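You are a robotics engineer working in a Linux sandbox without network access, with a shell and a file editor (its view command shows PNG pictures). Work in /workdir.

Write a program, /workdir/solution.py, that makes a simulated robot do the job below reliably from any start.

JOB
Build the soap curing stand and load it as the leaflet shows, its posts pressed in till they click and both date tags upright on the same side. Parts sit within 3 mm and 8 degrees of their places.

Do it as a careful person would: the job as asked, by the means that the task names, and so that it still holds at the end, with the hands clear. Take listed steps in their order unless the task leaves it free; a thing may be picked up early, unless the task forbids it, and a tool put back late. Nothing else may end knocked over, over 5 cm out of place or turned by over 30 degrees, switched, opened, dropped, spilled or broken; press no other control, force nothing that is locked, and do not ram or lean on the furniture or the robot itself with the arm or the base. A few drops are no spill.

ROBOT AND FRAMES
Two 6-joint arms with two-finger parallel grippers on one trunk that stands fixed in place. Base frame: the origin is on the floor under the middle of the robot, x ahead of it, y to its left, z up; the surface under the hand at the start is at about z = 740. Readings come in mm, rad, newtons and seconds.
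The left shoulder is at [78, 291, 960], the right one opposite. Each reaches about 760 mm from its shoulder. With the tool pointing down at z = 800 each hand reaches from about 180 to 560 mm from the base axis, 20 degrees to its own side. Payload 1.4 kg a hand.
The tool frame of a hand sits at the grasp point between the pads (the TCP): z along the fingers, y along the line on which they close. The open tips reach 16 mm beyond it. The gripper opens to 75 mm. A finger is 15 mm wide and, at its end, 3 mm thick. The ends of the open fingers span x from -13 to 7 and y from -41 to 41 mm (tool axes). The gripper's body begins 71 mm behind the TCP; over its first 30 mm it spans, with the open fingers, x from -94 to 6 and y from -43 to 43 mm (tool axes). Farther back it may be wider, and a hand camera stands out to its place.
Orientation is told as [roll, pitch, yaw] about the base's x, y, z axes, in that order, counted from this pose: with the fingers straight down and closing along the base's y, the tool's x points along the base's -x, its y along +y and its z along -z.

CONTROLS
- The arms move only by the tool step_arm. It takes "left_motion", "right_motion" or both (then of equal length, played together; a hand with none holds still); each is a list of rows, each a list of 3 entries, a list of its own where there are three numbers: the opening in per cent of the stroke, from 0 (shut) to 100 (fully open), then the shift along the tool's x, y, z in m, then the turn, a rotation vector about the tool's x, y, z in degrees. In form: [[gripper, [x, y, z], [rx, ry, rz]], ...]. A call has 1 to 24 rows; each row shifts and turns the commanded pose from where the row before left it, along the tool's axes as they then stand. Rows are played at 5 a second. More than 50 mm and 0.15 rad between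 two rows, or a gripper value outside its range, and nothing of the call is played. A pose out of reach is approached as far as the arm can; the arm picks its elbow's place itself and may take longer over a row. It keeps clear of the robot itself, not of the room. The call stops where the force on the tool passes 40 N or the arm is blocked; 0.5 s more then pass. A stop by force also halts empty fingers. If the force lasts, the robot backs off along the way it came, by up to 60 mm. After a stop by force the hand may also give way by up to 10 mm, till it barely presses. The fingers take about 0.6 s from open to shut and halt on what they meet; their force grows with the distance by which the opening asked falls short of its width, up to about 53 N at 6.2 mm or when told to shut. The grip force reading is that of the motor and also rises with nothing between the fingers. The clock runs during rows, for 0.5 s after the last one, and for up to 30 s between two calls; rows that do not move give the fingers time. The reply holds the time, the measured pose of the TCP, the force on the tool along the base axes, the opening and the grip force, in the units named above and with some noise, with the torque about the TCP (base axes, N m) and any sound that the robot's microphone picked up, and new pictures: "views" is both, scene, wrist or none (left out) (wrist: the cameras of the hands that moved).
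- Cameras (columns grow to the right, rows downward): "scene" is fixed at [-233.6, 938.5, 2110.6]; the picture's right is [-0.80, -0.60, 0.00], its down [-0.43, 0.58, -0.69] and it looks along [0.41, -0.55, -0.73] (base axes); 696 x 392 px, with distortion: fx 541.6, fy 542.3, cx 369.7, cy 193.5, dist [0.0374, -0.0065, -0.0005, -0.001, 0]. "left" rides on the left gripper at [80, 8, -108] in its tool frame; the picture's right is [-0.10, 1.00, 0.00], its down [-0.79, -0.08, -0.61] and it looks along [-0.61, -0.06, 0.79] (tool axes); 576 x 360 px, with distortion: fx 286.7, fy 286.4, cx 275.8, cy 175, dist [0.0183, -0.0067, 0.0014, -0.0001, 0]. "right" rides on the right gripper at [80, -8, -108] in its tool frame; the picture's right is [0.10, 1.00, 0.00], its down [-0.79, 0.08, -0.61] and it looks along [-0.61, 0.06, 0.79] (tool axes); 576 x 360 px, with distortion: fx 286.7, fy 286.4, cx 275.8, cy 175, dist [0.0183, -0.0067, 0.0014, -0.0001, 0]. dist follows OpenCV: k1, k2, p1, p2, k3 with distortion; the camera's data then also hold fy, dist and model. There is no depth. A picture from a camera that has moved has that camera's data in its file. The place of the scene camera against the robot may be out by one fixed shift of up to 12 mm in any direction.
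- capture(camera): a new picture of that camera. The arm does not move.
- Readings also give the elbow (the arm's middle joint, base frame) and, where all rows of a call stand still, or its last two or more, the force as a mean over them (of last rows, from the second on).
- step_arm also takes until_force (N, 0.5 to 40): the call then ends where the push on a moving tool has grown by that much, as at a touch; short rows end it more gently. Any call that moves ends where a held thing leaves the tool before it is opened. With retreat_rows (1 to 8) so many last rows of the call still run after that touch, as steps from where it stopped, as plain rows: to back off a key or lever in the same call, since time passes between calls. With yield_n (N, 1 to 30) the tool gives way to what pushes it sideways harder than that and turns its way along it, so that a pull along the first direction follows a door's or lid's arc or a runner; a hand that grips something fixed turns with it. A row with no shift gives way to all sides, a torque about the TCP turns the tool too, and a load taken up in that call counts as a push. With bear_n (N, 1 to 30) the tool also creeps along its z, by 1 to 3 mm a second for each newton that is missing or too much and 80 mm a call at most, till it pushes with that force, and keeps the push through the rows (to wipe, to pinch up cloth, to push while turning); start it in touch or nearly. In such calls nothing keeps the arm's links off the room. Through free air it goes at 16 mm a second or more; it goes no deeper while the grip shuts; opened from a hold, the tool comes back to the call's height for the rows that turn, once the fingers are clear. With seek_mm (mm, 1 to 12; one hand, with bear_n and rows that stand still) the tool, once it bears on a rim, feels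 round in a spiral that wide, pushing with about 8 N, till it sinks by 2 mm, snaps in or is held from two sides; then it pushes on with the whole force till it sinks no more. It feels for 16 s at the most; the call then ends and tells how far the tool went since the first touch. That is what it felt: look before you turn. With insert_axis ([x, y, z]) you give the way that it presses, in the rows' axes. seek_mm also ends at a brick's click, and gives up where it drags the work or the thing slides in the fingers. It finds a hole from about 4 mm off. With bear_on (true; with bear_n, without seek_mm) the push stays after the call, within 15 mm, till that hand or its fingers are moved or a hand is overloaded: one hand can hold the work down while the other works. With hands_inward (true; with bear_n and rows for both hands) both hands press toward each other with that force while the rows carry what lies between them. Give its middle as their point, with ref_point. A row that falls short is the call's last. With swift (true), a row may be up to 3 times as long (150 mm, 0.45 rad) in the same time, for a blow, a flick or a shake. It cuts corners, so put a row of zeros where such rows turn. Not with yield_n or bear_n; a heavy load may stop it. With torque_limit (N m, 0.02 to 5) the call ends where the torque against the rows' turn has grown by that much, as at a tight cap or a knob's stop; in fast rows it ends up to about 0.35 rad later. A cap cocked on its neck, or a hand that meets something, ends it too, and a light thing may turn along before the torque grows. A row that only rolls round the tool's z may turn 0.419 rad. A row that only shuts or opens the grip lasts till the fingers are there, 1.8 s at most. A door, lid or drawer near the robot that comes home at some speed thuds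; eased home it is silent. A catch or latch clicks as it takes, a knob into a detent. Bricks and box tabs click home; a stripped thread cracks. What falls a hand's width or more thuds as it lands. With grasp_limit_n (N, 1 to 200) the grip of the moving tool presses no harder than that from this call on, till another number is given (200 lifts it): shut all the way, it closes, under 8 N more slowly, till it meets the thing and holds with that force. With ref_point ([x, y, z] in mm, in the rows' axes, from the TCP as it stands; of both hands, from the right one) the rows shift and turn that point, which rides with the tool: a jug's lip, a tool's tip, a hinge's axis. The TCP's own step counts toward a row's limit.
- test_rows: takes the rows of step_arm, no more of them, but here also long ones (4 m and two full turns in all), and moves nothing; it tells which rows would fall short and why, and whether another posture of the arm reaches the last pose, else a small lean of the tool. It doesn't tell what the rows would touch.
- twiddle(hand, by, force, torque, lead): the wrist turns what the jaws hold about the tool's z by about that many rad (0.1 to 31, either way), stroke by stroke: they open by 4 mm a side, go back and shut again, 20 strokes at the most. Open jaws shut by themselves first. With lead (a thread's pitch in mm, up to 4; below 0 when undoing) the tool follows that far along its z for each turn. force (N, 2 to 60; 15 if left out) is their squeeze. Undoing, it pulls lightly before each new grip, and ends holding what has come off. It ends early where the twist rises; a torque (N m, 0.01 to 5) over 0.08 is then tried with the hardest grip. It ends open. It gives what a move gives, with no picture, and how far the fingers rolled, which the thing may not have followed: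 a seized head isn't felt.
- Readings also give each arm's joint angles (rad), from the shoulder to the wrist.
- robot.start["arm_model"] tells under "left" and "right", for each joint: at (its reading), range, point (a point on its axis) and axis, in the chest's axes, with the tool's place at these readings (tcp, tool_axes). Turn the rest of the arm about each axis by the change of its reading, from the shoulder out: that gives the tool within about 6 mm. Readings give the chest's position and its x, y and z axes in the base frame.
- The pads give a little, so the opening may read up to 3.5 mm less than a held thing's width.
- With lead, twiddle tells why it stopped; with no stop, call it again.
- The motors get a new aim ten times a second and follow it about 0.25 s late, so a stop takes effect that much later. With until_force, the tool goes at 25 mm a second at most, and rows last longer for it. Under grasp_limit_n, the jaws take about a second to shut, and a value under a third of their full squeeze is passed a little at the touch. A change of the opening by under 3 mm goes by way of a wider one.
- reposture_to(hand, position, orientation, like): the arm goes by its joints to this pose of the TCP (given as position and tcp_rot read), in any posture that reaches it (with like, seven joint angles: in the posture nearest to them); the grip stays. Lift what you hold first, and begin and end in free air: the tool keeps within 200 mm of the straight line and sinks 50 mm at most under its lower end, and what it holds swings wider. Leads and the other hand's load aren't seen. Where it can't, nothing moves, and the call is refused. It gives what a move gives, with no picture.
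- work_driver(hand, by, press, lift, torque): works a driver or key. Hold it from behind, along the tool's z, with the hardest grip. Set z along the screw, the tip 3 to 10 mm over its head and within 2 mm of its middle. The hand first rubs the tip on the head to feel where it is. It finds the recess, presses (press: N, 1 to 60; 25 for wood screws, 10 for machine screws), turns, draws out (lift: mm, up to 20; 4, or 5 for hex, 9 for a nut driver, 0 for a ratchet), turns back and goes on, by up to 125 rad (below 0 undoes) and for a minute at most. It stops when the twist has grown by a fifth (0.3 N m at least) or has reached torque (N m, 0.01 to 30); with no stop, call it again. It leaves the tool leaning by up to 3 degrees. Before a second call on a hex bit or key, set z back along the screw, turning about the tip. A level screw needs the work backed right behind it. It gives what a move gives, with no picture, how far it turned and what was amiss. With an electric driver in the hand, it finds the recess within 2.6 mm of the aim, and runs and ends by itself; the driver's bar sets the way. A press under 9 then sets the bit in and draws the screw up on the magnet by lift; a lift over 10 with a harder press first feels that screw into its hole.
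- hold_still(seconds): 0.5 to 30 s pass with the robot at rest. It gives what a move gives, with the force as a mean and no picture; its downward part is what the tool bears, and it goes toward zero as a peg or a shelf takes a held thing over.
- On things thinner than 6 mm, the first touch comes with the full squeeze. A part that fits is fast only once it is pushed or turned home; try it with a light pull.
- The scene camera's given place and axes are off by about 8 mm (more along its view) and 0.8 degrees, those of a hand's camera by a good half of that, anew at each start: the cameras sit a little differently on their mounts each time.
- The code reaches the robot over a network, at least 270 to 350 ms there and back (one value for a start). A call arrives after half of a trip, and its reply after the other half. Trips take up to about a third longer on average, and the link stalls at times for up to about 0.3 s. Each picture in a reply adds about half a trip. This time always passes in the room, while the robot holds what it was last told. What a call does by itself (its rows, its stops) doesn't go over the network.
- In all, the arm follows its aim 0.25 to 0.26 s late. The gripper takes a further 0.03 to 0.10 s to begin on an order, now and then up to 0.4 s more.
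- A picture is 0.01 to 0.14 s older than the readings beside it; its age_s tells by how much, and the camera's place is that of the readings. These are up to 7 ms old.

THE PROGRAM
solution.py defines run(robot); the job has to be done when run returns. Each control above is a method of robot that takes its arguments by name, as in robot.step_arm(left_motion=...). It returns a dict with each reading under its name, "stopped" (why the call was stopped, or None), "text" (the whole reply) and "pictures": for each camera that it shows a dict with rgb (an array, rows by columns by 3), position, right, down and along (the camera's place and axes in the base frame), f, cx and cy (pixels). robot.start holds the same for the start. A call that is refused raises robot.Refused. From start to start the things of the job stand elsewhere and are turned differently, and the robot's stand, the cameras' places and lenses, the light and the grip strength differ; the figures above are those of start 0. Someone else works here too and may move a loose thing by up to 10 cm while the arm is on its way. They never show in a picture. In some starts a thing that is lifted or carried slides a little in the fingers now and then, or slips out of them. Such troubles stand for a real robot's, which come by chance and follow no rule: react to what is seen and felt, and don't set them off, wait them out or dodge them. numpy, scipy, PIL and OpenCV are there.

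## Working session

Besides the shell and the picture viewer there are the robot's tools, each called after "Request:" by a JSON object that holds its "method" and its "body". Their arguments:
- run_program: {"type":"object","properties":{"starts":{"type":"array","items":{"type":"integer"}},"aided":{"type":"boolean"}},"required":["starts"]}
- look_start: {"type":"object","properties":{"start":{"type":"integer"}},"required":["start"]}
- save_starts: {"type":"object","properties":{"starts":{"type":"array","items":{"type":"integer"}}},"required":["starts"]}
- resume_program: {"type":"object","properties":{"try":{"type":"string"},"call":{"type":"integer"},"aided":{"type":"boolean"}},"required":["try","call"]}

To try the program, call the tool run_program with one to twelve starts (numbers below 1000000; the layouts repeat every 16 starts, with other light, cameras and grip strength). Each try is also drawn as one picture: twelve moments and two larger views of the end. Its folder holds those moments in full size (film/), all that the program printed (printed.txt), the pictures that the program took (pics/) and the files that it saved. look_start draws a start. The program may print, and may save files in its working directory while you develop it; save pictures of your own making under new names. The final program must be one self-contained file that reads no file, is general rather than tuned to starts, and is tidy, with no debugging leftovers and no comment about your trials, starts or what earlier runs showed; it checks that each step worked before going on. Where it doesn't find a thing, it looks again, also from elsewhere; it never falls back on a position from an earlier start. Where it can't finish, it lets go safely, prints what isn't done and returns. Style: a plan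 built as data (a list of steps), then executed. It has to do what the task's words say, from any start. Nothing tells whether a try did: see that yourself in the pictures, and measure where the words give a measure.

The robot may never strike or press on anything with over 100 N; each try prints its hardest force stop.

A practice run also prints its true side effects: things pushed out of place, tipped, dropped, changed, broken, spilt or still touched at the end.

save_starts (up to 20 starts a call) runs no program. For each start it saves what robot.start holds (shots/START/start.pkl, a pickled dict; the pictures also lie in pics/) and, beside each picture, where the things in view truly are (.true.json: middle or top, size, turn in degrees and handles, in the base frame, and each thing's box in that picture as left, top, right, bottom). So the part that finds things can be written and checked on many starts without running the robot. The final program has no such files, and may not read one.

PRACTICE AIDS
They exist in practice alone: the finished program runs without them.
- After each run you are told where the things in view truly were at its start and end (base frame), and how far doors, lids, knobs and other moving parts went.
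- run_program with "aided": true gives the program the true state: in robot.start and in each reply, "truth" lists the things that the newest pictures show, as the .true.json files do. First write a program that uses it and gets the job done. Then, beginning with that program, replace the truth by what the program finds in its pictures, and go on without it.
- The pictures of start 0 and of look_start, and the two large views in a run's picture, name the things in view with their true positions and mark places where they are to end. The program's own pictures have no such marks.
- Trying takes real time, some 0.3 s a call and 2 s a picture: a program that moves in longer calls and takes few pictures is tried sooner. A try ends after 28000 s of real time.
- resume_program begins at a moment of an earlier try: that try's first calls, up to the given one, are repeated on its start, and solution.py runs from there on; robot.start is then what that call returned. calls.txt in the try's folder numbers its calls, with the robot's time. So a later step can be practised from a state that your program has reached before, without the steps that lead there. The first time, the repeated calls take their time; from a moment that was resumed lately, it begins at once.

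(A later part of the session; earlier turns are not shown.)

```bash
cd /workdir && cat src/50_room.py src/60_planner.py
```

```text
# ------------------------------------------------------------------------- keeping clear

def hand_balls(opening):
    """The hand as balls (x, y, z, radius) in the tool frame."""
    body = [(x, y, z, 13) for x in np.linspace(-83, -4, 5) for y in (-33, -11, 11, 33) for z in (-76, -96)]
    motor = [(-44, 0, -122, 42), (-44, 0, -160, 42)]
    camera = [(87, 0, -117, 22)] + [(x, 0, -112, 10) for x in (18, 36, 54)]
    fingers = finger_points(opening)
    return np.vstack([np.c_[fingers, np.zeros(len(fingers))], body, motor, camera])


def surface_points(thing, spacing=14):
    """Points over the boxes of a thing, in its own frame."""
    points = []
    for centre, half in thing.shape.boxes:
        grid = np.array(list(itertools.product(*(np.linspace(-1, 1, 2 + int(2 * h / spacing)) for h in half))))
        points.append(centre + half * grid[abs(grid).max(1) == 1])
    return np.vstack(points)


class Obstacles:
    """Boxes to keep clear of, above the table."""

    def __init__(self, things, fixtures=()):
        self.things = things
        boxes = [(thing.pose @ shift(centre), half) for thing in things for centre, half in thing.shape.boxes]
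        poses, halves = zip(*(boxes + list(fixtures)))
        self.poses, self.halves = np.array(poses), np.array(halves, float)
        self.extent = (abs(self.poses[:, :3, :3]) @ self.halves[..., None])[..., 0]

    def gaps(self, points, radii=0.0, far=40.0):
        """How far each ball stays from the nearest box, up to far."""
        gaps = np.full(points.shape[:-1], far)
        radii = np.broadcast_to(radii, gaps.shape)
        cloud, centres = points.reshape(-1, 3), self.poses[:, :3, 3]
        away = np.maximum(cloud.min(0, initial=1e9) - centres, centres - cloud.max(0, initial=-1e9)) - self.extent
        some = away.max(1) < far + radii.max(initial=0)
        for pose, half, extent in zip(self.poses[some], self.halves[some], self.extent[some]):
            near = (abs(points - pose[:3, 3]) - extent).max(-1) < far + radii
            if near.any():
                beyond = abs((points[near] - pose[:3, 3]) @ pose[:3, :3]) - half
                gap = norm(np.maximum(beyond, 0)) + np.minimum(beyond.max(1), 0) - radii[near]
                gaps[near] = np.minimum(gaps[near], gap)
        return gaps

    def clearance(self, arm, joints, balls, far=12.0):
        """The smallest gap of the hand, wrist and forearm for each row of joint readings."""
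        tools = arm.true(joints)
        points = balls[:, :3] @ np.swapaxes(tools[:, :3, :3], 1, 2) + tools[:, None, :3, 3]
        elbow, end, wrist = np.split(arm.chain.links(arm.true_joints(joints)), 3, axis=1)
        forearm = end + (elbow - end) * np.array([[0], [0.25], [0.5], [0.75], [1]])
        motor = wrist + 58 * unit(np.cross(wrist - end, np.cross(Z, wrist - arm.chain.shoulder)))
        radii = np.r_[balls[:, 3], [45] * 5, 38]
        return self.gaps(np.concatenate([points, forearm, motor], 1), radii, far).min(1)


def raised(arm, joints, height, pull):
    """Joints that take the tool up to a height and nearer to the shoulder, as far as they can."""
    pose = arm.chain.forward(joints)
    inward = unit((arm.chain.shoulder - pose[:3, 3]) * (1, 1, 0))
    joints = arm.chain.solve(shift(max(0, height - pose[2, 3]) * Z + pull * inward) @ pose)[0]
    joints = joints + max(0, FOREARM_BEND + 0.45 - joints[2]) * np.array([0, -0.5, 1, -0.5, 0, 0])
    return np.clip(joints, JOINT_LOW + 0.07, JOINT_HIGH - 0.07)


def eased(arm, corners, pace):
    """Joint readings along the corners, in rows that start and end gently, and the way gone."""
    fine = np.vstack([np.linspace(a, b, 30) for a, b in zip(corners, corners[1:])])
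    poses = arm.chain.forward(fine)
    turned = np.linalg.norm(np.diff(poses[:, :3, :3], axis=0), axis=(1, 2)) * 215
    gone = np.r_[0, np.cumsum(np.maximum(norm(np.diff(poses[:, :3, 3], axis=0)), turned))]
    marks = [0.0]
    while marks[-1] < gone[-1] or len(marks) == 1:
        marks.append(min(gone[-1], marks[-1] + min(pace, 12 + marks[-1], 6 + 0.5 * (gone[-1] - marks[-1]))))
    return np.stack([np.interp(marks, gone, column) for column in fine.T], 1), np.array(marks)


def route(arm, goal, obstacles, margin):
    """The lowest way to the goal joints that keeps the hand and its load clear of things."""
    balls = hand_balls(max(arm.width, arm.opening))
    if arm.load:
        points = carry(arm.hold, surface_points(arm.load))
        balls = np.vstack([balls, np.c_[points, np.zeros(len(points))]])
    best = None
    for height, pull in ((0, 0), (880, 0), (920, 0), (960, 0), (960, 70), (1010, 0), (1010, 70), (1070, 100)):
        vias = [raised(arm, end, height, pull) for end in (arm.joints, goal)] if height else []
        way, gone = eased(arm, [arm.joints] + vias + [goal], 32 if arm.load else 40)
        gaps = obstacles.clearance(arm, np.vstack([way, (way[1:] + way[:-1]) / 2]), balls, margin + 2.0)
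        gone = np.r_[gone, (gone[1:] + gone[:-1]) / 2]
        wanted = np.minimum(gaps[0] + 0.15 * gone, gaps[len(way) - 1] + 0.15 * (gone.max() - gone)) - 2
        lack = (np.minimum(wanted, margin) - gaps).max()
        if best is None or lack < best[0]:
            best = lack, way[1:], gaps.min() - min(gaps[0], gaps[len(way) - 1], 4)
        if lack <= 0:
            break
    if best[2] < -3:
        raise Trouble("no free way")
    return best[1]


# -------------------------------------------------------------------------------- grasps

Grasp = namedtuple("Grasp", "pose width cost")
Move = namedtuple("Move", "cost thing arm grasp askew target seat")
BACK_OFF, RETREAT, LIFT = 58.0, 36.0, 26.0
REGRASP_COST, SWITCH_COST, ASKEW_COST = 3.5, 0.4, 0.09
# Fingers that close askew to a soap by so many degrees turn it square to themselves.
ASKEW = np.array([0, -10, 10, -20, 20, -30, 30, -40, 40])
# Degrees by which a tag leans in its slot, how far it then stays above its place, and the cost.
TAG_TILTS = ((0, 0, 0), (4.5, 0, 0.3), (9, 5, 1.0), (12, 6.5, 2.0))
# The fingers pass the opening that is asked by so much when they let go.
OVERSHOOT = 7.0
# How far below its origin the foot of a thing is.
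FOOT = {"soap": 25, "tag": 20, "post": 53, "deck": 0}
# The points of the hand that may be lowest, as balls in the tool frame. The first two are the fingertips' corners.
HAND_CORNERS = np.array([(7.5, 0, 16, 0), (-7, 0, 16, 0), (-94, 0, -71, 8), (87, 0, -117, 23)])


def fan(closing, angles, width, cost, point, back):
    """Grasps that close along one axis of a thing and come at a point from several angles."""
    for angle in angles:
        approach = carry(turn(closing, angle), X if closing[2] else -Z)
        pose = shift(point - approach * back)
        pose[:3, :3] = np.c_[np.cross(closing, approach), closing, approach]
        yield Grasp(pose, width, cost)


def soap_grasps(closing, cost):
    """Grasps over the middle of a soap, just inside its skin and, for a far reach, at a corner."""
    for pose, width, _ in fan(closing, np.arange(0, 180, 7.5), 2 * SOAP_HALF @ closing, cost, 0 * Z, 0):
        approach = pose[:3, 2]
        skin = max(15, np.min(SOAP_HALF / (abs(approach) + 1e-6)) - 5)
        corner = np.sign(approach.round(1)) * (SOAP_HALF - 9)
        for back, more in ((13 * approach, 0), (skin * approach, 0.3), (corner + 16 * approach, 1.5)):
            yield Grasp(shift(-back) @ pose, width, cost + more)


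def post_grasps(height):
    """Grasps of a post at a height above its middle. Those that keep its foot in view cost less."""
    for grasp in fan(Y, np.arange(-52.5, 53, 7.5), 18, 0, height * Z, 2):
        x, _, z = carry(inverse(grasp.pose), -FOOT["post"] * Z)
        yield grasp._replace(cost=max(0, 18 - np.degrees(np.arctan2(80 - x, 108 + z))) / 8)


def low_grasps(closing, angles, width, point, depth):
    """Grasps of a thing that lies with its x axis upright. The lowest corner of the fingertips is depth below a point."""
    for grasp in fan(closing, angles, width, 1.2, 0 * Z, 0):
        down, tips = np.sign(grasp.pose[0, 2]) * X, carry(grasp.pose, HAND_CORNERS[:2, :3])
        yield grasp._replace(pose=shift(point + depth * down - tips[(tips @ down).argmax()]) @ grasp.pose)


GRASPS = {"soap": [*soap_grasps(X, 0.7), *soap_grasps(Y, 0), *soap_grasps(Z, 0.2)],
          "tag": [grasp for y in (-12, -6, 0, 6, 12) for grasp in fan(X, range(-45, 46, 5), 3, 0, 12 * Z + y * Y, 8)],
          "post": [*post_grasps(28), *post_grasps(12)],
          "deck": [*fan(Y, np.arange(-52.5, 53, 7.5), 10, 0, 44 * Z, 5), *fan(X, np.arange(-30, 31, 7.5), 50, 0.4, 44 * Z, 5)]}
GRASPS["tag"] += [*low_grasps(Y, (-105, -90, -75, 75, 90, 105), 40, 0 * Z, 1.5),
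                  *low_grasps(Y, (-52, -45, -38, 38, 45, 52), 40, 8 * Z, 1.5),
                  *low_grasps(Z, (-15, 0, 15), 40, 0 * Z, 1.5), *low_grasps(-Z, (-15, 0, 15), 40, 0 * Z, 1.5)]
GRASPS["post"] += low_grasps(Y, np.outer((-1, 1), np.arange(37.5, 136, 7.5)).ravel(), 18, 16 * Z, 6.5)
GRASPS["deck"] += [Grasp(turn(Z, 180) @ pose, *rest) for pose, *rest in GRASPS["deck"]]
SYMMETRIES = {"soap": [np.eye(4)] + [turn(axis, 180) for axis in (X, Y, Z)], "tag": [np.eye(4), turn(Z, 180)],
              "post": [turn(Z, yaw) for yaw in range(0, 360, 10)], "deck": [np.eye(4)]}


def opening_for(width, askew):
    """An opening that just lets the fingers pass a thing, which may stand askew to them."""
    return min(STROKE, width + 10 + 1.3 * abs(askew))


def release_for(width):
    """An opening that just frees a thing."""
    return min(STROKE, width + (5 if width < 6 else 8))


def entries(kind, goal):
    """The poses in which a thing may be let go in its seat, and what they cost.

    A tag may be left leaning in the top of its slot, from where it drops home.
    """
    if kind != "tag":
        return [(goal, 0)]
    return [(goal @ shift(-10 * Z) @ turn(Y, side * tilt) @ shift((10 + rise) * Z), cost)
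            for tilt, rise, cost in TAG_TILTS for side in {1, -1 if tilt else 1}]


def cheapest(moves):
    return min(filter(None, moves), key=lambda move: move.cost, default=None)


def backed(tools, distance):
    """Tool poses moved back and up from grasps."""
    tools = tools.copy()
    tools[..., :3, 3] += distance * unit(Z - tools[..., :3, 2])
    return tools


def swung(pose, yaw):
    """A pose turned about the vertical through its origin."""
    return moved(pose, np.r_[0, 0, 0, 0, 0, np.radians(yaw)])


def approach_poses(tools, back=BACK_OFF):
    """Tool poses of grasps, and on the ways to them and up from them."""
    return np.stack([tools, backed(tools, back / 2), backed(tools, back), shift(LIFT * Z) @ tools])


class Choices:
    """What it costs each arm to take or leave a thing with each grasp, at several resting poses.

    Reach is worked out for all of them at once, the room round the hand only by check.
    """

    def __init__(self, arms, table, kind, poses, grasps):
        self.arms, self.kind, self.poses = arms, kind, np.array(poses)
        self.grasps = grasps
        self.copies = np.array(SYMMETRIES[kind])[:, None] @ np.array([grasp.pose for grasp in self.grasps])
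        self.costs = np.full((len(poses), len(arms)) + self.copies.shape[:2], np.inf, np.float32)
        self.checked = set()
        upward = np.einsum("pi,sgij->psgj", self.poses[:, 2, :3], self.copies[:, :, :3, :3])
        row, copy, grasp = np.nonzero((upward[..., 2] < -0.48) & (abs(upward[..., 1]) < 0.5))
        tools = self.poses[row] @ self.copies[copy, grasp]
        corners = HAND_CORNERS[:, :3] @ np.swapaxes(tools[:, :3, :3], 1, 2) + tools[:, None, :3, 3]
        above = (corners[..., 2] - HAND_CORNERS[:, 3] - table.ground(corners) + (kind == "tag") * np.array([5, 5, 0, 0])).min(1)
        lean = np.degrees(np.arctan2(-tools[:, 2, 0], -tools[:, 2, 2]))
        cost = np.array([each.cost for each in self.grasps])[grasp] + abs(lean - 18) / 90 + abs(tools[:, 2, 1]) + (abs(lean) > 56)
        for number, arm in enumerate(arms):
            room = arm.solve(tools)[1]
            self.costs[row, number, copy, grasp] = np.where((room > 0) & (above > 2),
                                                            cost + (1 - room / 30).clip(0) ** 2, np.inf)

    def check(self, row, obstacles, real=None, askew=0, leaving=False):
        """Strikes out the grasps at one pose for which there is no room. real is the thing as it stands."""
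        self.checked.add(row)
        itself = Obstacles([real or Thing(self.kind, "", self.poses[row])])
        widths = np.array([grasp.width for grasp in self.grasps])
        self.costs[row, ..., widths + bool(askew) * (10 + 0.7 * abs(askew)) > STROKE] = np.inf
        if askew:
            pads = (self.poses[row] @ self.copies @ (0, 0, 14, 1))[..., :3]
            self.costs[row, :, itself.gaps(pads) > -3] = np.inf
        for (arm, costs), width in itertools.product(zip(self.arms, self.costs[row]), set(widths)):
            some = np.isfinite(costs) & (widths == width)
            if some.any():
                joints, room = arm.solve(approach_poses(self.poses[row] @ self.copies[some],
                                                        RETREAT if leaving else BACK_OFF))
                balls = hand_balls(release_for(width) + OVERSHOOT if leaving else opening_for(width, askew))
                gap = obstacles.clearance(arm, joints.reshape(-1, 6), balls).reshape(room.shape).min(0)
                own = itself.clearance(arm, joints[:3].reshape(-1, 6), balls).reshape(3, -1).min(0)
                costs[some] += np.where((room.min(0) > -3) & (gap > 2 * (not leaving)) & (own > 1.5), (1.5 - gap / 6).clip(0), np.inf)

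    def shun(self, failures):
        """Makes grasps dearer that are like those which have failed, given as arms and tool poses."""
        for arm, tool in failures:
            rows = np.nonzero(norm(self.poses[:, :3, 3] - tool[:3, 3]) < 60)[0]
            likeness = np.einsum("pij,sgjk,ik->psg", self.poses[rows, :3, :3], self.copies[..., :3, :3], tool[:3, :3])
            if arm in self.arms:
                self.costs[rows, self.arms.index(arm)] += 0.8 * np.exp(12 * (likeness - 3))

    def best(self):
        """Rows of poses by columns of arm and grasp, whichever way round the thing is taken."""
        return self.costs.min(2).reshape(len(self.poses), -1)

    def choice(self, row, column):
        """The arm, the grasp, and the symmetry by which it fits the pose."""
        number, grasp = divmod(column, len(self.grasps))
        return self.arms[number], self.grasps[grasp], SYMMETRIES[self.kind][self.costs[row, number, :, grasp].argmin()]


class Planner:
    """Finds how to take one thing to a goal, if need be by setting it down on the way."""

    def __init__(self, arms, table, thing, others):
        self.table, self.thing = table, thing
        self.obstacles = Obstacles(others, table.fixtures + table.holders)
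        self.holder = next((arm for arm in arms if arm.load is thing), None)
        self.askew = ASKEW if thing.kind == "soap" and not self.holder else ASKEW[:1]
        if self.holder:
            self.arms, self.grasps = [self.holder], [Grasp(inverse(self.holder.hold), self.holder.span, 0)]
            self.source = self.choices([thing.pose])
            self.source.costs[:], self.source.costs[0, 0, 0, 0], self.source.checked = np.inf, 0, {0}
        else:
            self.arms, self.grasps = arms, GRASPS[thing.kind]
            self.source = self.choices([swung(thing.pose, askew) for askew in self.askew])
            self.source.check(0, self.obstacles)

    def choices(self, poses):
        choices = Choices(self.arms, self.table, self.thing.kind, poses, self.grasps)
        choices.shun(self.thing.failures)
        return choices

    def resting_poses(self, anyhow=False):
        """Poses in which the thing could be set down, on the freest spots of table and mat.

        With anyhow it is set down just as it is held, and left to topple.
        """
        table, thing = self.table, self.thing
        stances = STANCES[thing.kind][thing.kind == "post":]
        if anyhow:
            stance = shift(-thing.position) @ thing.pose
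            stances = [(stance, 4 - carry(stance, surface_points(thing))[:, 2].min(), 360)]
        if thing.kind == "deck":
            spots = [thing.position] + [table.origin + (x, y, 0) for x in (-150, -138) for y in (-25, 0, 25)]
            return [level(np.r_[spot[:2], MAT_Z], yaw) for spot in spots for yaw in (0, 180)]
        grid = floor_plan(table.origin[:2] + (TABLE_X[0], -TABLE_Y), (540, 1200), 15, MAT_Z + 14).reshape(-1, 3)
        raised_things = Obstacles(self.obstacles.things, table.holders + table.fixtures[2:])
        free = np.minimum(raised_things.gaps(grid, far=110.0), table.inside(grid, TABLE_X, TABLE_Y) + 10)
        distance = np.min([norm((grid - arm.chain.shoulder)[:, :2]) for arm in self.arms], 0)
        free[(abs(table.inside(grid, MAT_X, MAT_Y)) < 42) | (distance > 620) | (free < 40) | (grid[:, 0] < 270)] = 0
        free[table.inside(grid, TABLE_X, TABLE_Y) < 70] = 0
        poses = []
        while free.max() > 0 and len(poses) < 1300:
            spot = grid[free.argmax()]
            free[norm(grid - spot) < 50] = 0
            for stance, height, _ in stances:
                poses += [level(np.r_[spot[:2], table.ground(spot) + height], yaw) @ stance
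                          for yaw in range(0, 180 if thing.kind == "soap" else 360, 15)]
        return poses

    def check_stop(self, stops, row):
        """Strikes out a resting pose, or grasps at it, if other things are too near."""
        points = carry(stops.poses[row], surface_points(self.thing))
        points[:, 2] = np.maximum(points[:, 2], MAT_Z + 8)
        if self.obstacles.gaps(points).min() < 9:
            stops.costs[row] = np.inf
        stops.check(row, self.obstacles)

    def move_aside(self, places=(), anyhow=False):
        """The cheapest move that sets the thing down well away from some places, or None."""
        poses = [pose for pose in self.resting_poses(anyhow)
                 if all(norm(pose[:3, 3] - place) > 190 for place in places)]
        if not poses:
            return None
        stops = self.choices(poses)
        extra = norm(stops.poses[:, :3, 3] - self.thing.position) / 400 + (abs(stops.poses[:, 2, 2]) < 0.5)
        while True:
            totals = stops.best() + self.source.best()[0] + extra[:, None]
            row, column = np.unravel_index(totals.argmin(), totals.shape)
            if not np.isfinite(totals.min()):
                return None
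            if row in stops.checked:
                return self.joined(0, stops, row, column, totals.min())
            self.check_stop(stops, row)

    def drag_nearer(self):
        """A move that draws a soap towards a shoulder with the shut fingertips on its top, or None."""
        thing, moves = self.thing, []
        if thing.kind != "soap" or abs(thing.pose[2, :3]).max() < 0.98:
            return None
        spots = carry(thing.pose, CORNERS * (SOAP_HALF - 8)) + 8 * Z
        spots = spots[spots[:, 2].argsort()[4:]]
        for arm, turned, length in itertools.product(self.arms, range(-60, 61, 15), (35, 60)):
            facing = heading(thing.position - arm.chain.shoulder)
            way = carry(turn(Z, facing + turned), -length * X)
            swept = carry(thing.pose, surface_points(thing)) + np.linspace(way / 3, way + 25 * unit(way), 4)[:, None]
            swept[..., 2] = np.maximum(swept[..., 2], thing.position[2] + 3)
            if self.obstacles.gaps(swept).min() < 4 or self.table.inside(swept, TABLE_X, TABLE_Y).min() < 10:
                continue
            tools = np.array([hand_pose(spot, facing + yaw, lean) @ shift(-FINGERTIP - Z) for spot in spots
                              for yaw in range(-45, 46, 15) for lean in (15, 30, 42, 51, 60)])
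            poses = np.concatenate([approach_poses(tools)[:3], [shift(way * part) @ tools for part in (0.5, 1)]])
            joints, room = arm.solve(poses)
            gaps = self.obstacles.clearance(arm, joints.reshape(-1, 6), hand_balls(0)).reshape(room.shape).min(0)
            worth = np.minimum(gaps - 2, room.min(0)) + 2 * tools[:, 2, 2] ** 2
            if worth.max() > 0:
                grasp = Grasp(inverse(thing.pose) @ tools[worth.argmax()], 0, 0)
                cost = -worth.max() - length * np.cos(np.radians(turned)) / 4
                moves.append(Move(cost, thing, arm, grasp, 0, shift(way) @ thing.pose, None))
        return cheapest(moves)

    def joined(self, first, stops, row, column, cost):
        arm, grasp, taken = self.source.choice(first, column)
        target = stops.poses[row] @ stops.choice(row, column)[2] @ inverse(taken)
        return Move(cost, self.thing, arm, grasp._replace(pose=taken @ grasp.pose), self.askew[first], target, None)

    def is_taken(self, goal):
        """Whether a loose thing lies where this one is to go."""
        loose = [other for other in self.obstacles.things if not other.seat and other.kind != "base"]
        return bool(loose) and Obstacles(loose).gaps(carry(goal, surface_points(self.thing))).min() < 1

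    def move_to(self, seat, goal, active, direct):
        """The first move of the cheapest way to a seat whose pose is the goal, or None."""
        if self.is_taken(goal):
            return None
        moves = [(self.move_into(seat, pose, active, direct), cost) for pose, cost in entries(seat.kind, goal)]
        return cheapest(move._replace(cost=move.cost + cost) for move, cost in moves if move)

    def move_into(self, seat, goal, active, direct):
        """The same for one pose in the seat. Stops on the way are checked only once they are chosen.

        A tag can't go in held by its rims: the opening fingers would tip the soaps beside it.
        """
        stops = self.choices([goal] + ([] if direct else self.resting_poses()))
        if seat.kind == "tag":
            stops.costs[0, ..., [grasp.width > 6 for grasp in stops.grasps]] = np.inf
        stops.check(0, self.obstacles, leaving=True)
        tall = (stops.poses[:, 2, 3] > MAT_Z + 27) * (self.thing.kind == "soap") * 0.7
        switch = np.repeat([SWITCH_COST * (arm is not active) for arm in self.arms], len(stops.grasps))
        costs = stops.best()
        while True:
            rest = np.r_[0, np.full(len(costs) - 1, np.inf)]
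            for _ in range(0 if direct else 3):
                by_grasp = (costs + rest[:, None]).min(0)
                rest[1:] = (REGRASP_COST + tall + (costs + by_grasp).min(1))[1:]
            by_grasp = (costs + rest[:, None]).min(0)
            totals = self.source.best() + by_grasp + switch + ASKEW_COST * abs(self.askew)[:, None]
            first, column = np.unravel_index(totals.argmin(), totals.shape)
            if not np.isfinite(totals.min()):
                return None
            if first not in self.source.checked:
                self.source.check(first, self.obstacles, self.thing, self.askew[first])
                continue
            rows = [(costs[:, column] + rest).argmin()]
            while rows[-1] and len(rows) < 5:
                rows.append((costs[:, (costs[rows[-1]] + by_grasp).argmin()] + rest).argmin())
            if stops.checked.issuperset(rows):
                move = self.joined(first, stops, rows[0], column, totals.min())
                return move._replace(seat=None if rows[0] else seat)
            for row in set(rows) - stops.checked:
                self.check_stop(stops, row)
                costs[row] = stops.costs[row].min(1).ravel()
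```

```bash
cd /workdir && cat src/70_scene.py src/90_plan.py dev/spy.py dev/trace.py
```

```text
# ----------------------------------------------------------------- knowing where things are

Seat = namedtuple("Seat", "kind colour tray offset")
STOCK = {("soap", "honey"): 3, ("soap", "rose"): 3, ("soap", "clay"): 3, ("soap", "charcoal"): 3,
         ("tag", "blue"): 1, ("tag", "orange"): 1, ("post", "wood"): 4}
# Hand poses for the survey: x and y from the base (y to the arm's own side), z, yaw, lean and roll.
SURVEY = ((-200, 120, 990, -10, 0, 0), (-120, 230, 930, -75, 10, 0), (-190, 40, 920, -15, 35, 10),
          (-110, -60, 950, 65, 0, 0), (-150, 150, 925, -20, -15, -12), (-230, 100, 940, -40, 25, -15),
          (-200, 400, 1000, 0, 0, 0), (-60, 250, 1000, 45, 0, 0), (-60, 430, 980, -45, 5, 0),
          (-170, 200, 1000, 70, 0, 0))
IN_VIEW = np.array([-23.0, 0.0, 174.0])


def best_fit(pictures, thing, starts, prior, reaches, others):
    """The best of the fits from several starting poses; the first one wins a near tie."""
    fits = [fit_edges(pictures, thing, start, prior, reaches, others) for start in starts]
    return max(fits, key=lambda fit: merit(fit) * (1.15 if fit is fits[0] else 1))


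def has_shifted(known, seen):
    """Whether a tray is seen farther from its known pose than the cameras can be off."""
    return norm((seen - known)[:2, 3]) > 4 or abs(heading(inverse(known)[:3, :3] @ seen[:3, 0])) > 1.2


def tipped(pose):
    """Poses of a thing that has stayed as it was, or has tipped to one side."""
    return [pose] + [shift(way * sideways) @ moved(pose, np.r_[0, 0, 0, np.cross(Z, way) * np.radians(tilt)])
                     for way in spokes(4) @ pose[:3, :3].T for tilt, sideways in ((25, 7), (48, 10), (70, 10))]


class Scene:
    """Both arms and all that is known about the table."""

    def __init__(self, robot, seats):
        self.arms = [Arm(robot, "right", -1), Arm(robot, "left", 1)]
        self.seats, self.active = seats, self.arms[1]
        self.table, self.trays, self.things, self.lost = None, {}, [], []
        self.pressed, self.margin = set(), 22

    def others(self, thing):
        return [other for other in self.things if other is not thing]

    def holder(self, thing):
        return next((arm for arm in self.arms if arm.load is thing), None)

    def obstacles(self, but=None):
        if self.table is None:
            return Obstacles([], [(shift((500, 0, TABLE_Z)), (800, 1200, 6)), PLATFORM])
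        return Obstacles(self.others(but), self.table.fixtures + self.table.holders)

    def seat_pose(self, seat):
        return self.trays[seat.tray].pose @ shift(seat.offset)

    def travel(self, arm, joints):
        """Takes a hand to joint readings over a free way, once the other hand is parked."""
        if arm is not self.active:
            self.park(self.active)
            self.active = arm
        way = np.vstack([arm.joints, route(arm, joints, self.obstacles(arm.load), self.margin)])
        if arm.play(way[1:]):
            self.margin += 12
            reached = norm(way - arm.joints).argmin()
            arm.play(way[max(0, reached - 3):reached + 1][::-1])
            raise Trouble("the arm was stopped on its way")

    def go(self, arm, pose):
        joints, room = arm.solve(pose)
        if room < -9:
            raise Trouble("a place is out of reach")
        self.travel(arm, joints)

    def park(self, arm):
        self.travel(arm, arm.chain.solve(hand_pose((250, arm.side * 440, 1020), arm.side * 25, 12))[0])

    def first_sight(self):
        """Looks from above till base and deck are seen."""
        for side, x, y in ((0, 300, -150), (0, 260, -50), (0, 350, -240), (1, 300, 0), (0, 380, -120), (1, 260, 80)):
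            arm = self.arms[side]
            arm.opening = 0
            self.go(arm, hand_pose((x, y, 1010)))
            picture = arm.look()
            trays = spot_trays(picture)
            if trays:
                return picture, trays
        raise Trouble("base and deck were not found")

    def survey(self):
        """Looks over the table with both hands, calibrates the arms and finds all parts."""
        self.active.opening = 0
        picture, trays = self.first_sight()
        pictures = [picture]
        sightings = [sighting(picture, tray, fit) for tray, fit in zip(trays, sight_trays(picture, trays))]
        calibrate(self.arms, trays, sightings)
        for arm in self.arms:
            for x, y, z, yaw, lean, roll in SURVEY:
                wish, home = np.r_[trays[0].position[:2] + (x, arm.side * y), z], (330, arm.side * 200, 940)
                poses = [hand_pose(at, arm.side * yaw, lean, arm.side * roll) for at in np.linspace(wish, home, 11)]
                for pose in [pose for pose in poses if arm.solve(pose)[1] > 3][:1]:
                    self.go(arm, pose)
                    pictures.append(arm.look())
                    sightings += [sighting(pictures[-1], tray, fit)
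                                  for tray, fit in zip(trays, sight_trays(pictures[-1], trays))
                                  if share(fit) > 0.6 and fit.support > 90]
                    calibrate(self.arms, trays, sightings)
            arm.fingertip = find_fingertip([picture for picture in pictures if picture.arm is arm])
            calibrate(self.arms, trays, sightings)
        for picture in pictures:
            picture.update()
        for tray in trays:
            face_slot(tray, pictures)
        self.table, self.things = Table(pictures, trays[0]), list(trays)
        self.trays = {tray.kind: tray for tray in trays}
        search = Search(pictures, self.table, self.table.origin, 700)
        posts, bar = search.find_posts(self.things)
        self.things += posts
        self.table.holders += [bar] if posts else []
        self.lost = [Thing(kind, colour, shift(self.table.origin)) for (kind, colour), count in STOCK.items()
                     for _ in range(count - len(posts) * (kind == "post"))]
        self.pick_out(search, fallen=False)
        for thing in self.things[2:]:
            thing.pose = refit(pictures, thing, spread((5, 5, 3), (5, 5, 8)), (4, 3, 2, 2), self.things).pose
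            if thing.kind == "tag":
                stand = level(np.r_[thing.position[:2], MAT_Z + 8], heading(thing.pose[:3, 0]))
                self.table.holders.append((stand, np.array([13.0, 19.0, 8.0])))

    def pick_out(self, search, fallen=True):
        """Takes those of the lost things into stock that a search shows."""
        for tray in [thing for thing in self.lost if thing.kind in TRAY_TOP]:
            others = [thing for thing in self.things if not thing.seat]
            for found in search.find(tray.kind, tray.colour, 1, others, fallen):
                turns = [found.pose @ turn(Z, yaw) for yaw in (0, 180)]
                self.restore(tray, min(turns, key=lambda pose: apart(pose, tray.pose)[1]))
        for kind, colour in STOCK:
            wanted = [thing for thing in self.lost if (thing.kind, thing.colour) == (kind, colour)]
            if wanted:
                hints = [tipped(thing.pose) for thing in wanted if fallen]
                for found, thing in zip(search.find(kind, colour, len(wanted), self.things, fallen, hints), wanted):
                    self.restore(thing, found.pose)

    def restore(self, thing, pose):
        """Notes where a lost thing has been found."""
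        self.lost.remove(thing)
        self.things.append(thing)
        self.note_pose(thing, pose)

    def note_pose(self, thing, pose):
        """Notes where a resting thing is, and whether that is in one of its seats."""
        if thing.kind == "base":
            pose = level(np.r_[pose[:2, 3], MAT_Z], heading(pose[:3, 0]))
        self.carry_along(thing, pose @ inverse(thing.pose))
        thing.seat = next((seat for seat in self.seats if self.sits(thing, seat)), None)
        if thing.seat:
            self.snap(thing, thing.seat)

    def snap(self, thing, seat):
        """Notes that a thing which is about in a seat has just the seat's pose."""
        goals = [self.seat_pose(seat) @ turned for turned in SYMMETRIES[thing.kind]]
        self.carry_along(thing, min(goals, key=lambda goal: apart(goal, thing.pose)[1]) @ inverse(thing.pose))

    def carry_along(self, thing, step):
        """Notes that a thing has moved, with all that sits in it."""
        thing.pose = step @ thing.pose
        for other in self.things:
            if other.seat and other.seat.tray == thing.kind:
                self.carry_along(other, step)

    def sits(self, thing, seat, goal=None):
        """Whether a thing sits in a seat. A post only counts once it has been pressed in."""
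        if seat[:2] != (thing.kind, thing.colour) or thing.kind == "post" and seat not in self.pressed:
            return False
        goal = self.seat_pose(seat) if goal is None else goal
        angle = min(apart(goal @ turned, thing.pose)[1] for turned in SYMMETRIES[thing.kind])
        return norm(thing.position - goal[:3, 3]) < 5.5 and angle < (1.7 if thing.kind == "deck" else 9)

    def mislay(self, thing):
        """Notes that a thing isn't where it was thought to be."""
        thing.seat = None
        self.things.remove(thing)
        self.lost.append(thing)

    def look_at(self, place, count, rise=0):
        """Pictures of a place, from viewpoints as far apart as can be reached."""
        pictures, obstacles, balls, views = [], self.obstacles(), hand_balls(STROKE), []
        for arm in self.arms:
            facing = heading(place - arm.chain.shoulder)
            tools = np.array([hand_pose(place, facing + yaw, lean) @ shift(-IN_VIEW * stretch - rise * Z)
                              for yaw in range(-90, 91, 15) for lean in (-10, 5, 20, 35) for stretch in (1, 1.4)])
            joints, room = arm.solve(tools)
            good = (room > 8) & (tools[:, 2, 3] > 885) & (obstacles.clearance(arm, joints, balls, 30.0) > 25)
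            views += [(arm, tool, unit((tool @ arm.eye)[:3, 3] - place)) for tool in tools[good]]

        def worth(view):
            arm, tool, direction = view
            novelty = min([norm(direction - unit(picture.pose[:3, 3] - place)) for picture in pictures] + [0.6])
            return novelty - 0.25 * (arm is not self.active) - norm(tool[:3, 3] - place) / 900 + 0.3 * direction[2]

        for _ in range(count if views else 0):
            arm, tool, _ = max(views, key=worth)
            arm.opening = 0
            self.go(arm, tool)
            pictures.append(arm.look())
        return pictures

    def take_stock(self, pictures):
        """Refits the things that the pictures show well and returns them. Notes those that have gone.

        What sits under the deck or in a lost tray is left as it is known.
        """
        seen, deck = [], self.trays["deck"]
        for thing in sorted(self.things + self.lost, key=lambda thing: thing.kind not in TRAY_TOP):
            tray = thing.seat and self.trays[thing.seat.tray]
            if self.holder(thing) or tray in self.lost or tray and deck.seat and deck not in (thing, tray):
                continue
            near = [picture for picture in pictures if norm(picture.pose[:3, 3] - thing.position) < 430]
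            fit = refit(near, thing, spread(3, 2), (5, 4, 3, 2), self.things)
            if fit.samples < (200 if thing.kind == "base" else 50):
                continue
            seen.append(thing)
            if thing in self.lost:
                if share(fit) > SURE[thing.kind] + 0.04 * (thing.kind == "soap"):
                    self.restore(thing, fit.pose)
                    thing.vouched = True
            elif self.has_gone(thing, fit, near):
                self.mislay(thing)
            elif share(fit) > SURE[thing.kind] and (thing.kind != "base" or has_shifted(thing.pose, fit.pose)):
                self.note_pose(thing, fit.pose)
        return seen

    def has_gone(self, thing, fit, pictures):
        """Whether a thing has left its place. One that sits in a seat keeps its colour there when it tips."""
        if thing.seat and thing.kind != "post":
            return share(fit) < 0.35
        pale = thing.kind != "base" and filling(pictures, thing, self.others(thing)) < 0.7
        return share(fit) < (0.35 if pale else 0.12 if thing.kind == "post" else 0.24)

    def inspect(self, things):
        """Looks at things till each has been seen well."""
        for _ in range(3):
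            if things:
                seen = self.take_stock(self.look_at(np.mean([thing.position for thing in things], 0), 2))
                things = [thing for thing in things if thing not in seen]

    def find_lost(self):
        """Looks for lost things where they were last, then all over the table."""
        places = [self.table.origin + (x, y, 20) for y in (-440, -220, 0, 220, 440) for x in (-130, 90)]
        tried = []
        while self.lost and places:
            fresh = [thing for thing in self.lost if thing not in tried]
            places.sort(key=lambda place: -norm(place - self.lost[0].position))
            place = np.r_[fresh[0].position[:2], self.floor_under(fresh[0]) + 20] if fresh else places.pop()
            tried += fresh[:1]
            pictures = self.look_at(place, 3, 20 if fresh else 40)
            self.take_stock(pictures)
            self.pick_out(Search(pictures, self.table, place, 200, self.trays["deck"].position[2] + 110))
        if self.lost:
            raise Trouble("not found: " + ", ".join(thing.name for thing in self.lost))

    def floor_under(self, thing):
        """The height of what a thing would fall on."""
        deck = self.trays["deck"]
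        return deck.position[2] if deck.covers(thing.position, 0) else MAT_Z

    def doubt(self, thing):
        """Has a thing looked for anew which one picture doesn't show, unless several have just shown it."""
        if not thing.vouched:
            self.mislay(thing)
            raise Trouble(f"the {thing.name} is not seen in its place")

    def confirm(self, picture, thing):
        """Finds a resting thing in a close picture. Raises Trouble if it isn't about where it was.

        A tag is seen on edge, and would fit as well farther along.
        """
        steps = (0,) if thing.kind == "tag" else (0, -12, 12)
        starts = [shift((x, y, 0)) @ thing.pose for x in steps for y in steps]
        near = [other for other in self.others(thing) if norm(other.position - thing.position) < 260]
        fit = best_fit([picture], thing, starts, spread((8, 8, 2), (1.5, 1.5, 6)), (10, 7, 5, 3, 2, 2), near)
        if share(fit) > 0.36 and fit.support > 14:
            thing.pose = fit.pose
        else:
            self.doubt(thing)
        return fit

    def sight_tray(self, picture, tray, start):
        """The tray's pose as this picture has it, or None if it shows too little of it."""
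        others, prior, reaches = self.others(tray), spread((3, 3, 2.5), 0.6), (8, 6, 4, 3, 2, 2)
        fit = fit_edges([picture], tray, start, prior, reaches, others)
        if share(fit) < 0.5 and fit.samples > 60:
            starts = [shift((x, y, 0)) @ start for x in (0, -10, 10) for y in (0, -10, 10)]
            wide = best_fit([picture], tray, starts, spread((6, 6, 2.5), (0.6, 0.6, 3)), (12, 10) + reaches, others)
            fit = wide if share(wide) > max(0.5, share(fit) + 0.12) else fit
            if share(wide) < 0.33:
                self.doubt(tray)
        return fit.pose if share(fit) > 0.4 and fit.samples > 14 else None

    def soaps_astray(self, picture, tray, seen):
        """How far along a tray its soaps are seen from their pockets. They hide the edges that would tell."""
        astray, step = [], seen @ inverse(tray.pose)
        for soap in self.things:
            if soap.kind == "soap" and soap.seat and soap.seat.tray == tray.kind:
                fit = fit_edges([picture], soap, step @ soap.pose, spread((3, 3, 2), 1), (8, 6, 4, 3, 2), self.others(soap))
                if share(fit) > 0.5 and fit.samples > 20:
                    astray.append(carry(inverse(seen), fit.pose[:3, 3])[1] - soap.seat.offset[1])
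        return np.median(astray) if len(astray) > 1 else 0.0


# ------------------------------------------------------------------------------ the plan

Step = namedtuple("Step", "title seats")


def pockets(tray, *colours):
    """A tray's six pockets from left to right, as seen from the side with the slot."""
    height = TRAY_TOP[tray] - POCKET_DEPTH + SOAP_HALF[2]
    return [Seat("soap", colour, tray, (0, y, height)) for colour, y in zip(colours, POCKETS_Y)]


def slot(tray, colour):
    return [Seat("tag", colour, tray, (SLOT_X, 0, TRAY_TOP[tray] - SLOT_DEPTH + TAG_HALF[2]))]


PLAN = [
    Step("stand the lower soaps in the base",
         pockets("base", "charcoal", "clay", "charcoal", "clay", "charcoal", "clay")),
    Step("put the blue tag into the base", slot("base", "blue")),
    Step("press the four posts in till they click",
         [Seat("post", "wood", "base", (x, y, PLATE_TOP["base"] + POST_BODY / 2)) for x, y in HOLES.values()]),
    Step("set the deck on the posts, its slot above that of the base",
         [Seat("deck", "wood", "base", (0, 0, PLATE_TOP["base"] + POST_BODY))]),
    Step("stand the upper soaps in the deck",
         pockets("deck", "rose", "honey", "rose", "honey", "rose", "honey")),
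    Step("put the orange tag into the deck", slot("deck", "orange")),
]


def run(robot):
    job = Job(robot, PLAN)
    try:
        job.scene.survey()
        for count in range(len(PLAN)):
            job.work_off(PLAN[:count + 1])
    except job.troubles as trouble:
        print(f"Stopped: {trouble}")
        print("Not done:", "; ".join(step.title for step in PLAN if job.open_seats(step)))
    for _ in range(4):
        if job.attempt(job.withdraw):
            return


import pickle, time, os, traceback
np.set_printoptions(precision=1, suppress=True, linewidth=200)
cv2.setNumThreads(1)
LOG = open("log.txt", "w") if os.path.basename(os.path.dirname(os.getcwd())) == "runs" else None


def say(*a):
    print(*a, file=LOG, flush=True)


def packed(r):
    r = dict(r); r["pictures"] = {h: {**p, "rgb": cv2.imencode(".png", np.asarray(p["rgb"], np.uint8))[1]} for h, p in r.get("pictures", {}).items()}
    return r


class Spy:
    def __init__(s, robot):
        s.r = robot; s.start = robot.start; s.Refused = robot.Refused; s.n = 0; s.t0 = time.time(); s.truth = None
        s.f = open("log.pkl", "wb"); pickle.dump(packed(s.start), s.f)

    def __getattr__(s, name):
        def call(**k):
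            r = getattr(s.r, name)(**k); s.n += 1; pickle.dump((name, k, packed(r)), s.f); s.f.flush()
            if r.get("truth"): s.truth = r["truth"]
            if name != "capture":
                h = "left" if "left_motion" in k else "right"
                say("   #%d t%.0f/%.0f/%.0f %s n%d" % (s.n, r["time_s"], time.time() - s.t0, time.process_time(), h[0], len(k.get(h + "_motion", []))),
                    " ".join("%s=%s" % (a[:5], b) for a, b in k.items() if "motion" not in a),
                    np.array(r[h + "_position"]), "F", np.array(r[h + "_contact_force"]), "w", r[h + "_gripper_width"], r[h + "_finger_force"], (r["stopped"] or "")[:110], r.get("heard") or "")
            else: say("   #%d picture %s" % (s.n, k["camera"]))
            return r
        return call


_run = run
_print = print
def print(*a, **k):
    if "file" in k: return _print(*a, **k)
    say("!!", *a)
    global _n
    _n += 1
    if _n < 7 or str(a[0]).startswith(("Stopped", "Not done", "END")): _print(*[str(x)[:110] for x in a])
_n = 0
STATE = open("state.pkl", "wb") if LOG else None
D = np.array([1, 1, 1, 57.3, 57.3, 57.3])
def lean_of(M): return int(np.degrees(np.arctan2(-M[2, 0], -M[2, 2])))
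def snap(tag):
    sc = JOB.scene
    pickle.dump((SPY.n, tag, [a.error for a in sc.arms], [(t.kind, t.colour, t.pose, t.seat and tuple(t.seat)) for t in sc.things],
                 [(a.name, a.hold) for a in sc.arms if a.load], sc.table and dict(sc.table.__dict__)), STATE); STATE.flush()
def wrap(cls, name, before=None, after=None):
    old = getattr(cls, name)
    def new(self, *a, **k):
        keep = before(self, *a, **k) if before else None
        r = old(self, *a, **k)
        if after: after(self, keep, r, *a, **k)
        return r
    setattr(cls, name, new)
def _init(self, keep, r, *a):
    global JOB
    JOB = self
wrap(Job, "__init__", None, _init)
def _move(s):
    m = s.move; snap("move")
    say("MOVE", m.thing.name, m.thing.position, m.arm.name, "w%d lean %d>%d askew %s cost %.1f" % (m.grasp.width, lean_of(m.thing.pose @ m.grasp.pose), lean_of(m.target @ m.grasp.pose), m.askew, m.cost), "SEAT" if m.seat else "STAGE", m.target[:3, 3])
wrap(Handling, "carry_out", _move)
wrap(Scene, "survey", None, lambda s, k, r: (snap("survey"), say("SURVEY", [(t.name, t.position.round().tolist()) for t in s.things], "lost", [t.name for t in s.lost])))
wrap(Scene, "confirm", lambda s, p, t: (snap("confirm " + t.name), t.pose)[1], lambda s, k, r, p, t: say("  confirm", t.name, step_between(k, t.pose) * D, "share %.2f n%d" % (share(r), r.samples)))
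wrap(Scene, "sight_tray", lambda s, p, t, st: (snap("tray"), t.pose)[1], lambda s, k, r, p, t, st: say("  tray", None if r is None else step_between(k, r) * D))
wrap(Handling, "sight_load", lambda s, p: (snap("load"), p.tool @ s.arm.hold)[1], lambda s, k, r, p: say("  load", step_between(k, r.pose) * D, "share %.2f n%d" % (share(r), r.samples), "rel", step_between(s.target, s.thing.pose) * D))
wrap(Handling, "sink", None, lambda s, k, r, h: say("  sunk to %.0f" % h, step_between(s.target, s.arm.pose @ s.arm.hold) * D))
wrap(Handling, "push_home", None, lambda s, k, r: say("  HOME" if r else "  PECK", s.thing.name, "%.1f" % s.height(), s.arm.heard))
wrap(Scene, "mislay", lambda s, t: (snap("mislay"), say("  MISLAY", t.name, t.position)))
wrap(Scene, "take_stock", lambda s, p: (snap("stock"), {t: t.pose for t in s.things + s.lost})[1], lambda s, k, r, p: say("  STOCK", [(t.name[:6], "S" if t.seat else "L" if t in s.lost else round(float(apart(k[t], t.pose)[0]))) for t in r]))
wrap(Scene, "pick_out", lambda s, *a, **kw: (snap("search"), list(s.lost))[1], lambda s, k, r, *a, **kw: say("  FOUND", [(t.name, t.position.round().tolist(), t.pose[2, :3].round(2).tolist(), bool(t.seat)) for t in k if t not in s.lost], "lost", [t.name for t in s.lost]))
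_refit = refit
def run(robot):
    global SPY
    SPY = Spy(robot)
    try: _run(SPY)
    except Exception: say(traceback.format_exc()); _print(traceback.format_exc()[-250:])
    snap("end"); print("END calls %d cpu %.0f troubles %d seated %d" % (SPY.n, time.process_time(), _n, sum(bool(t.seat) for t in JOB.scene.things)))
```

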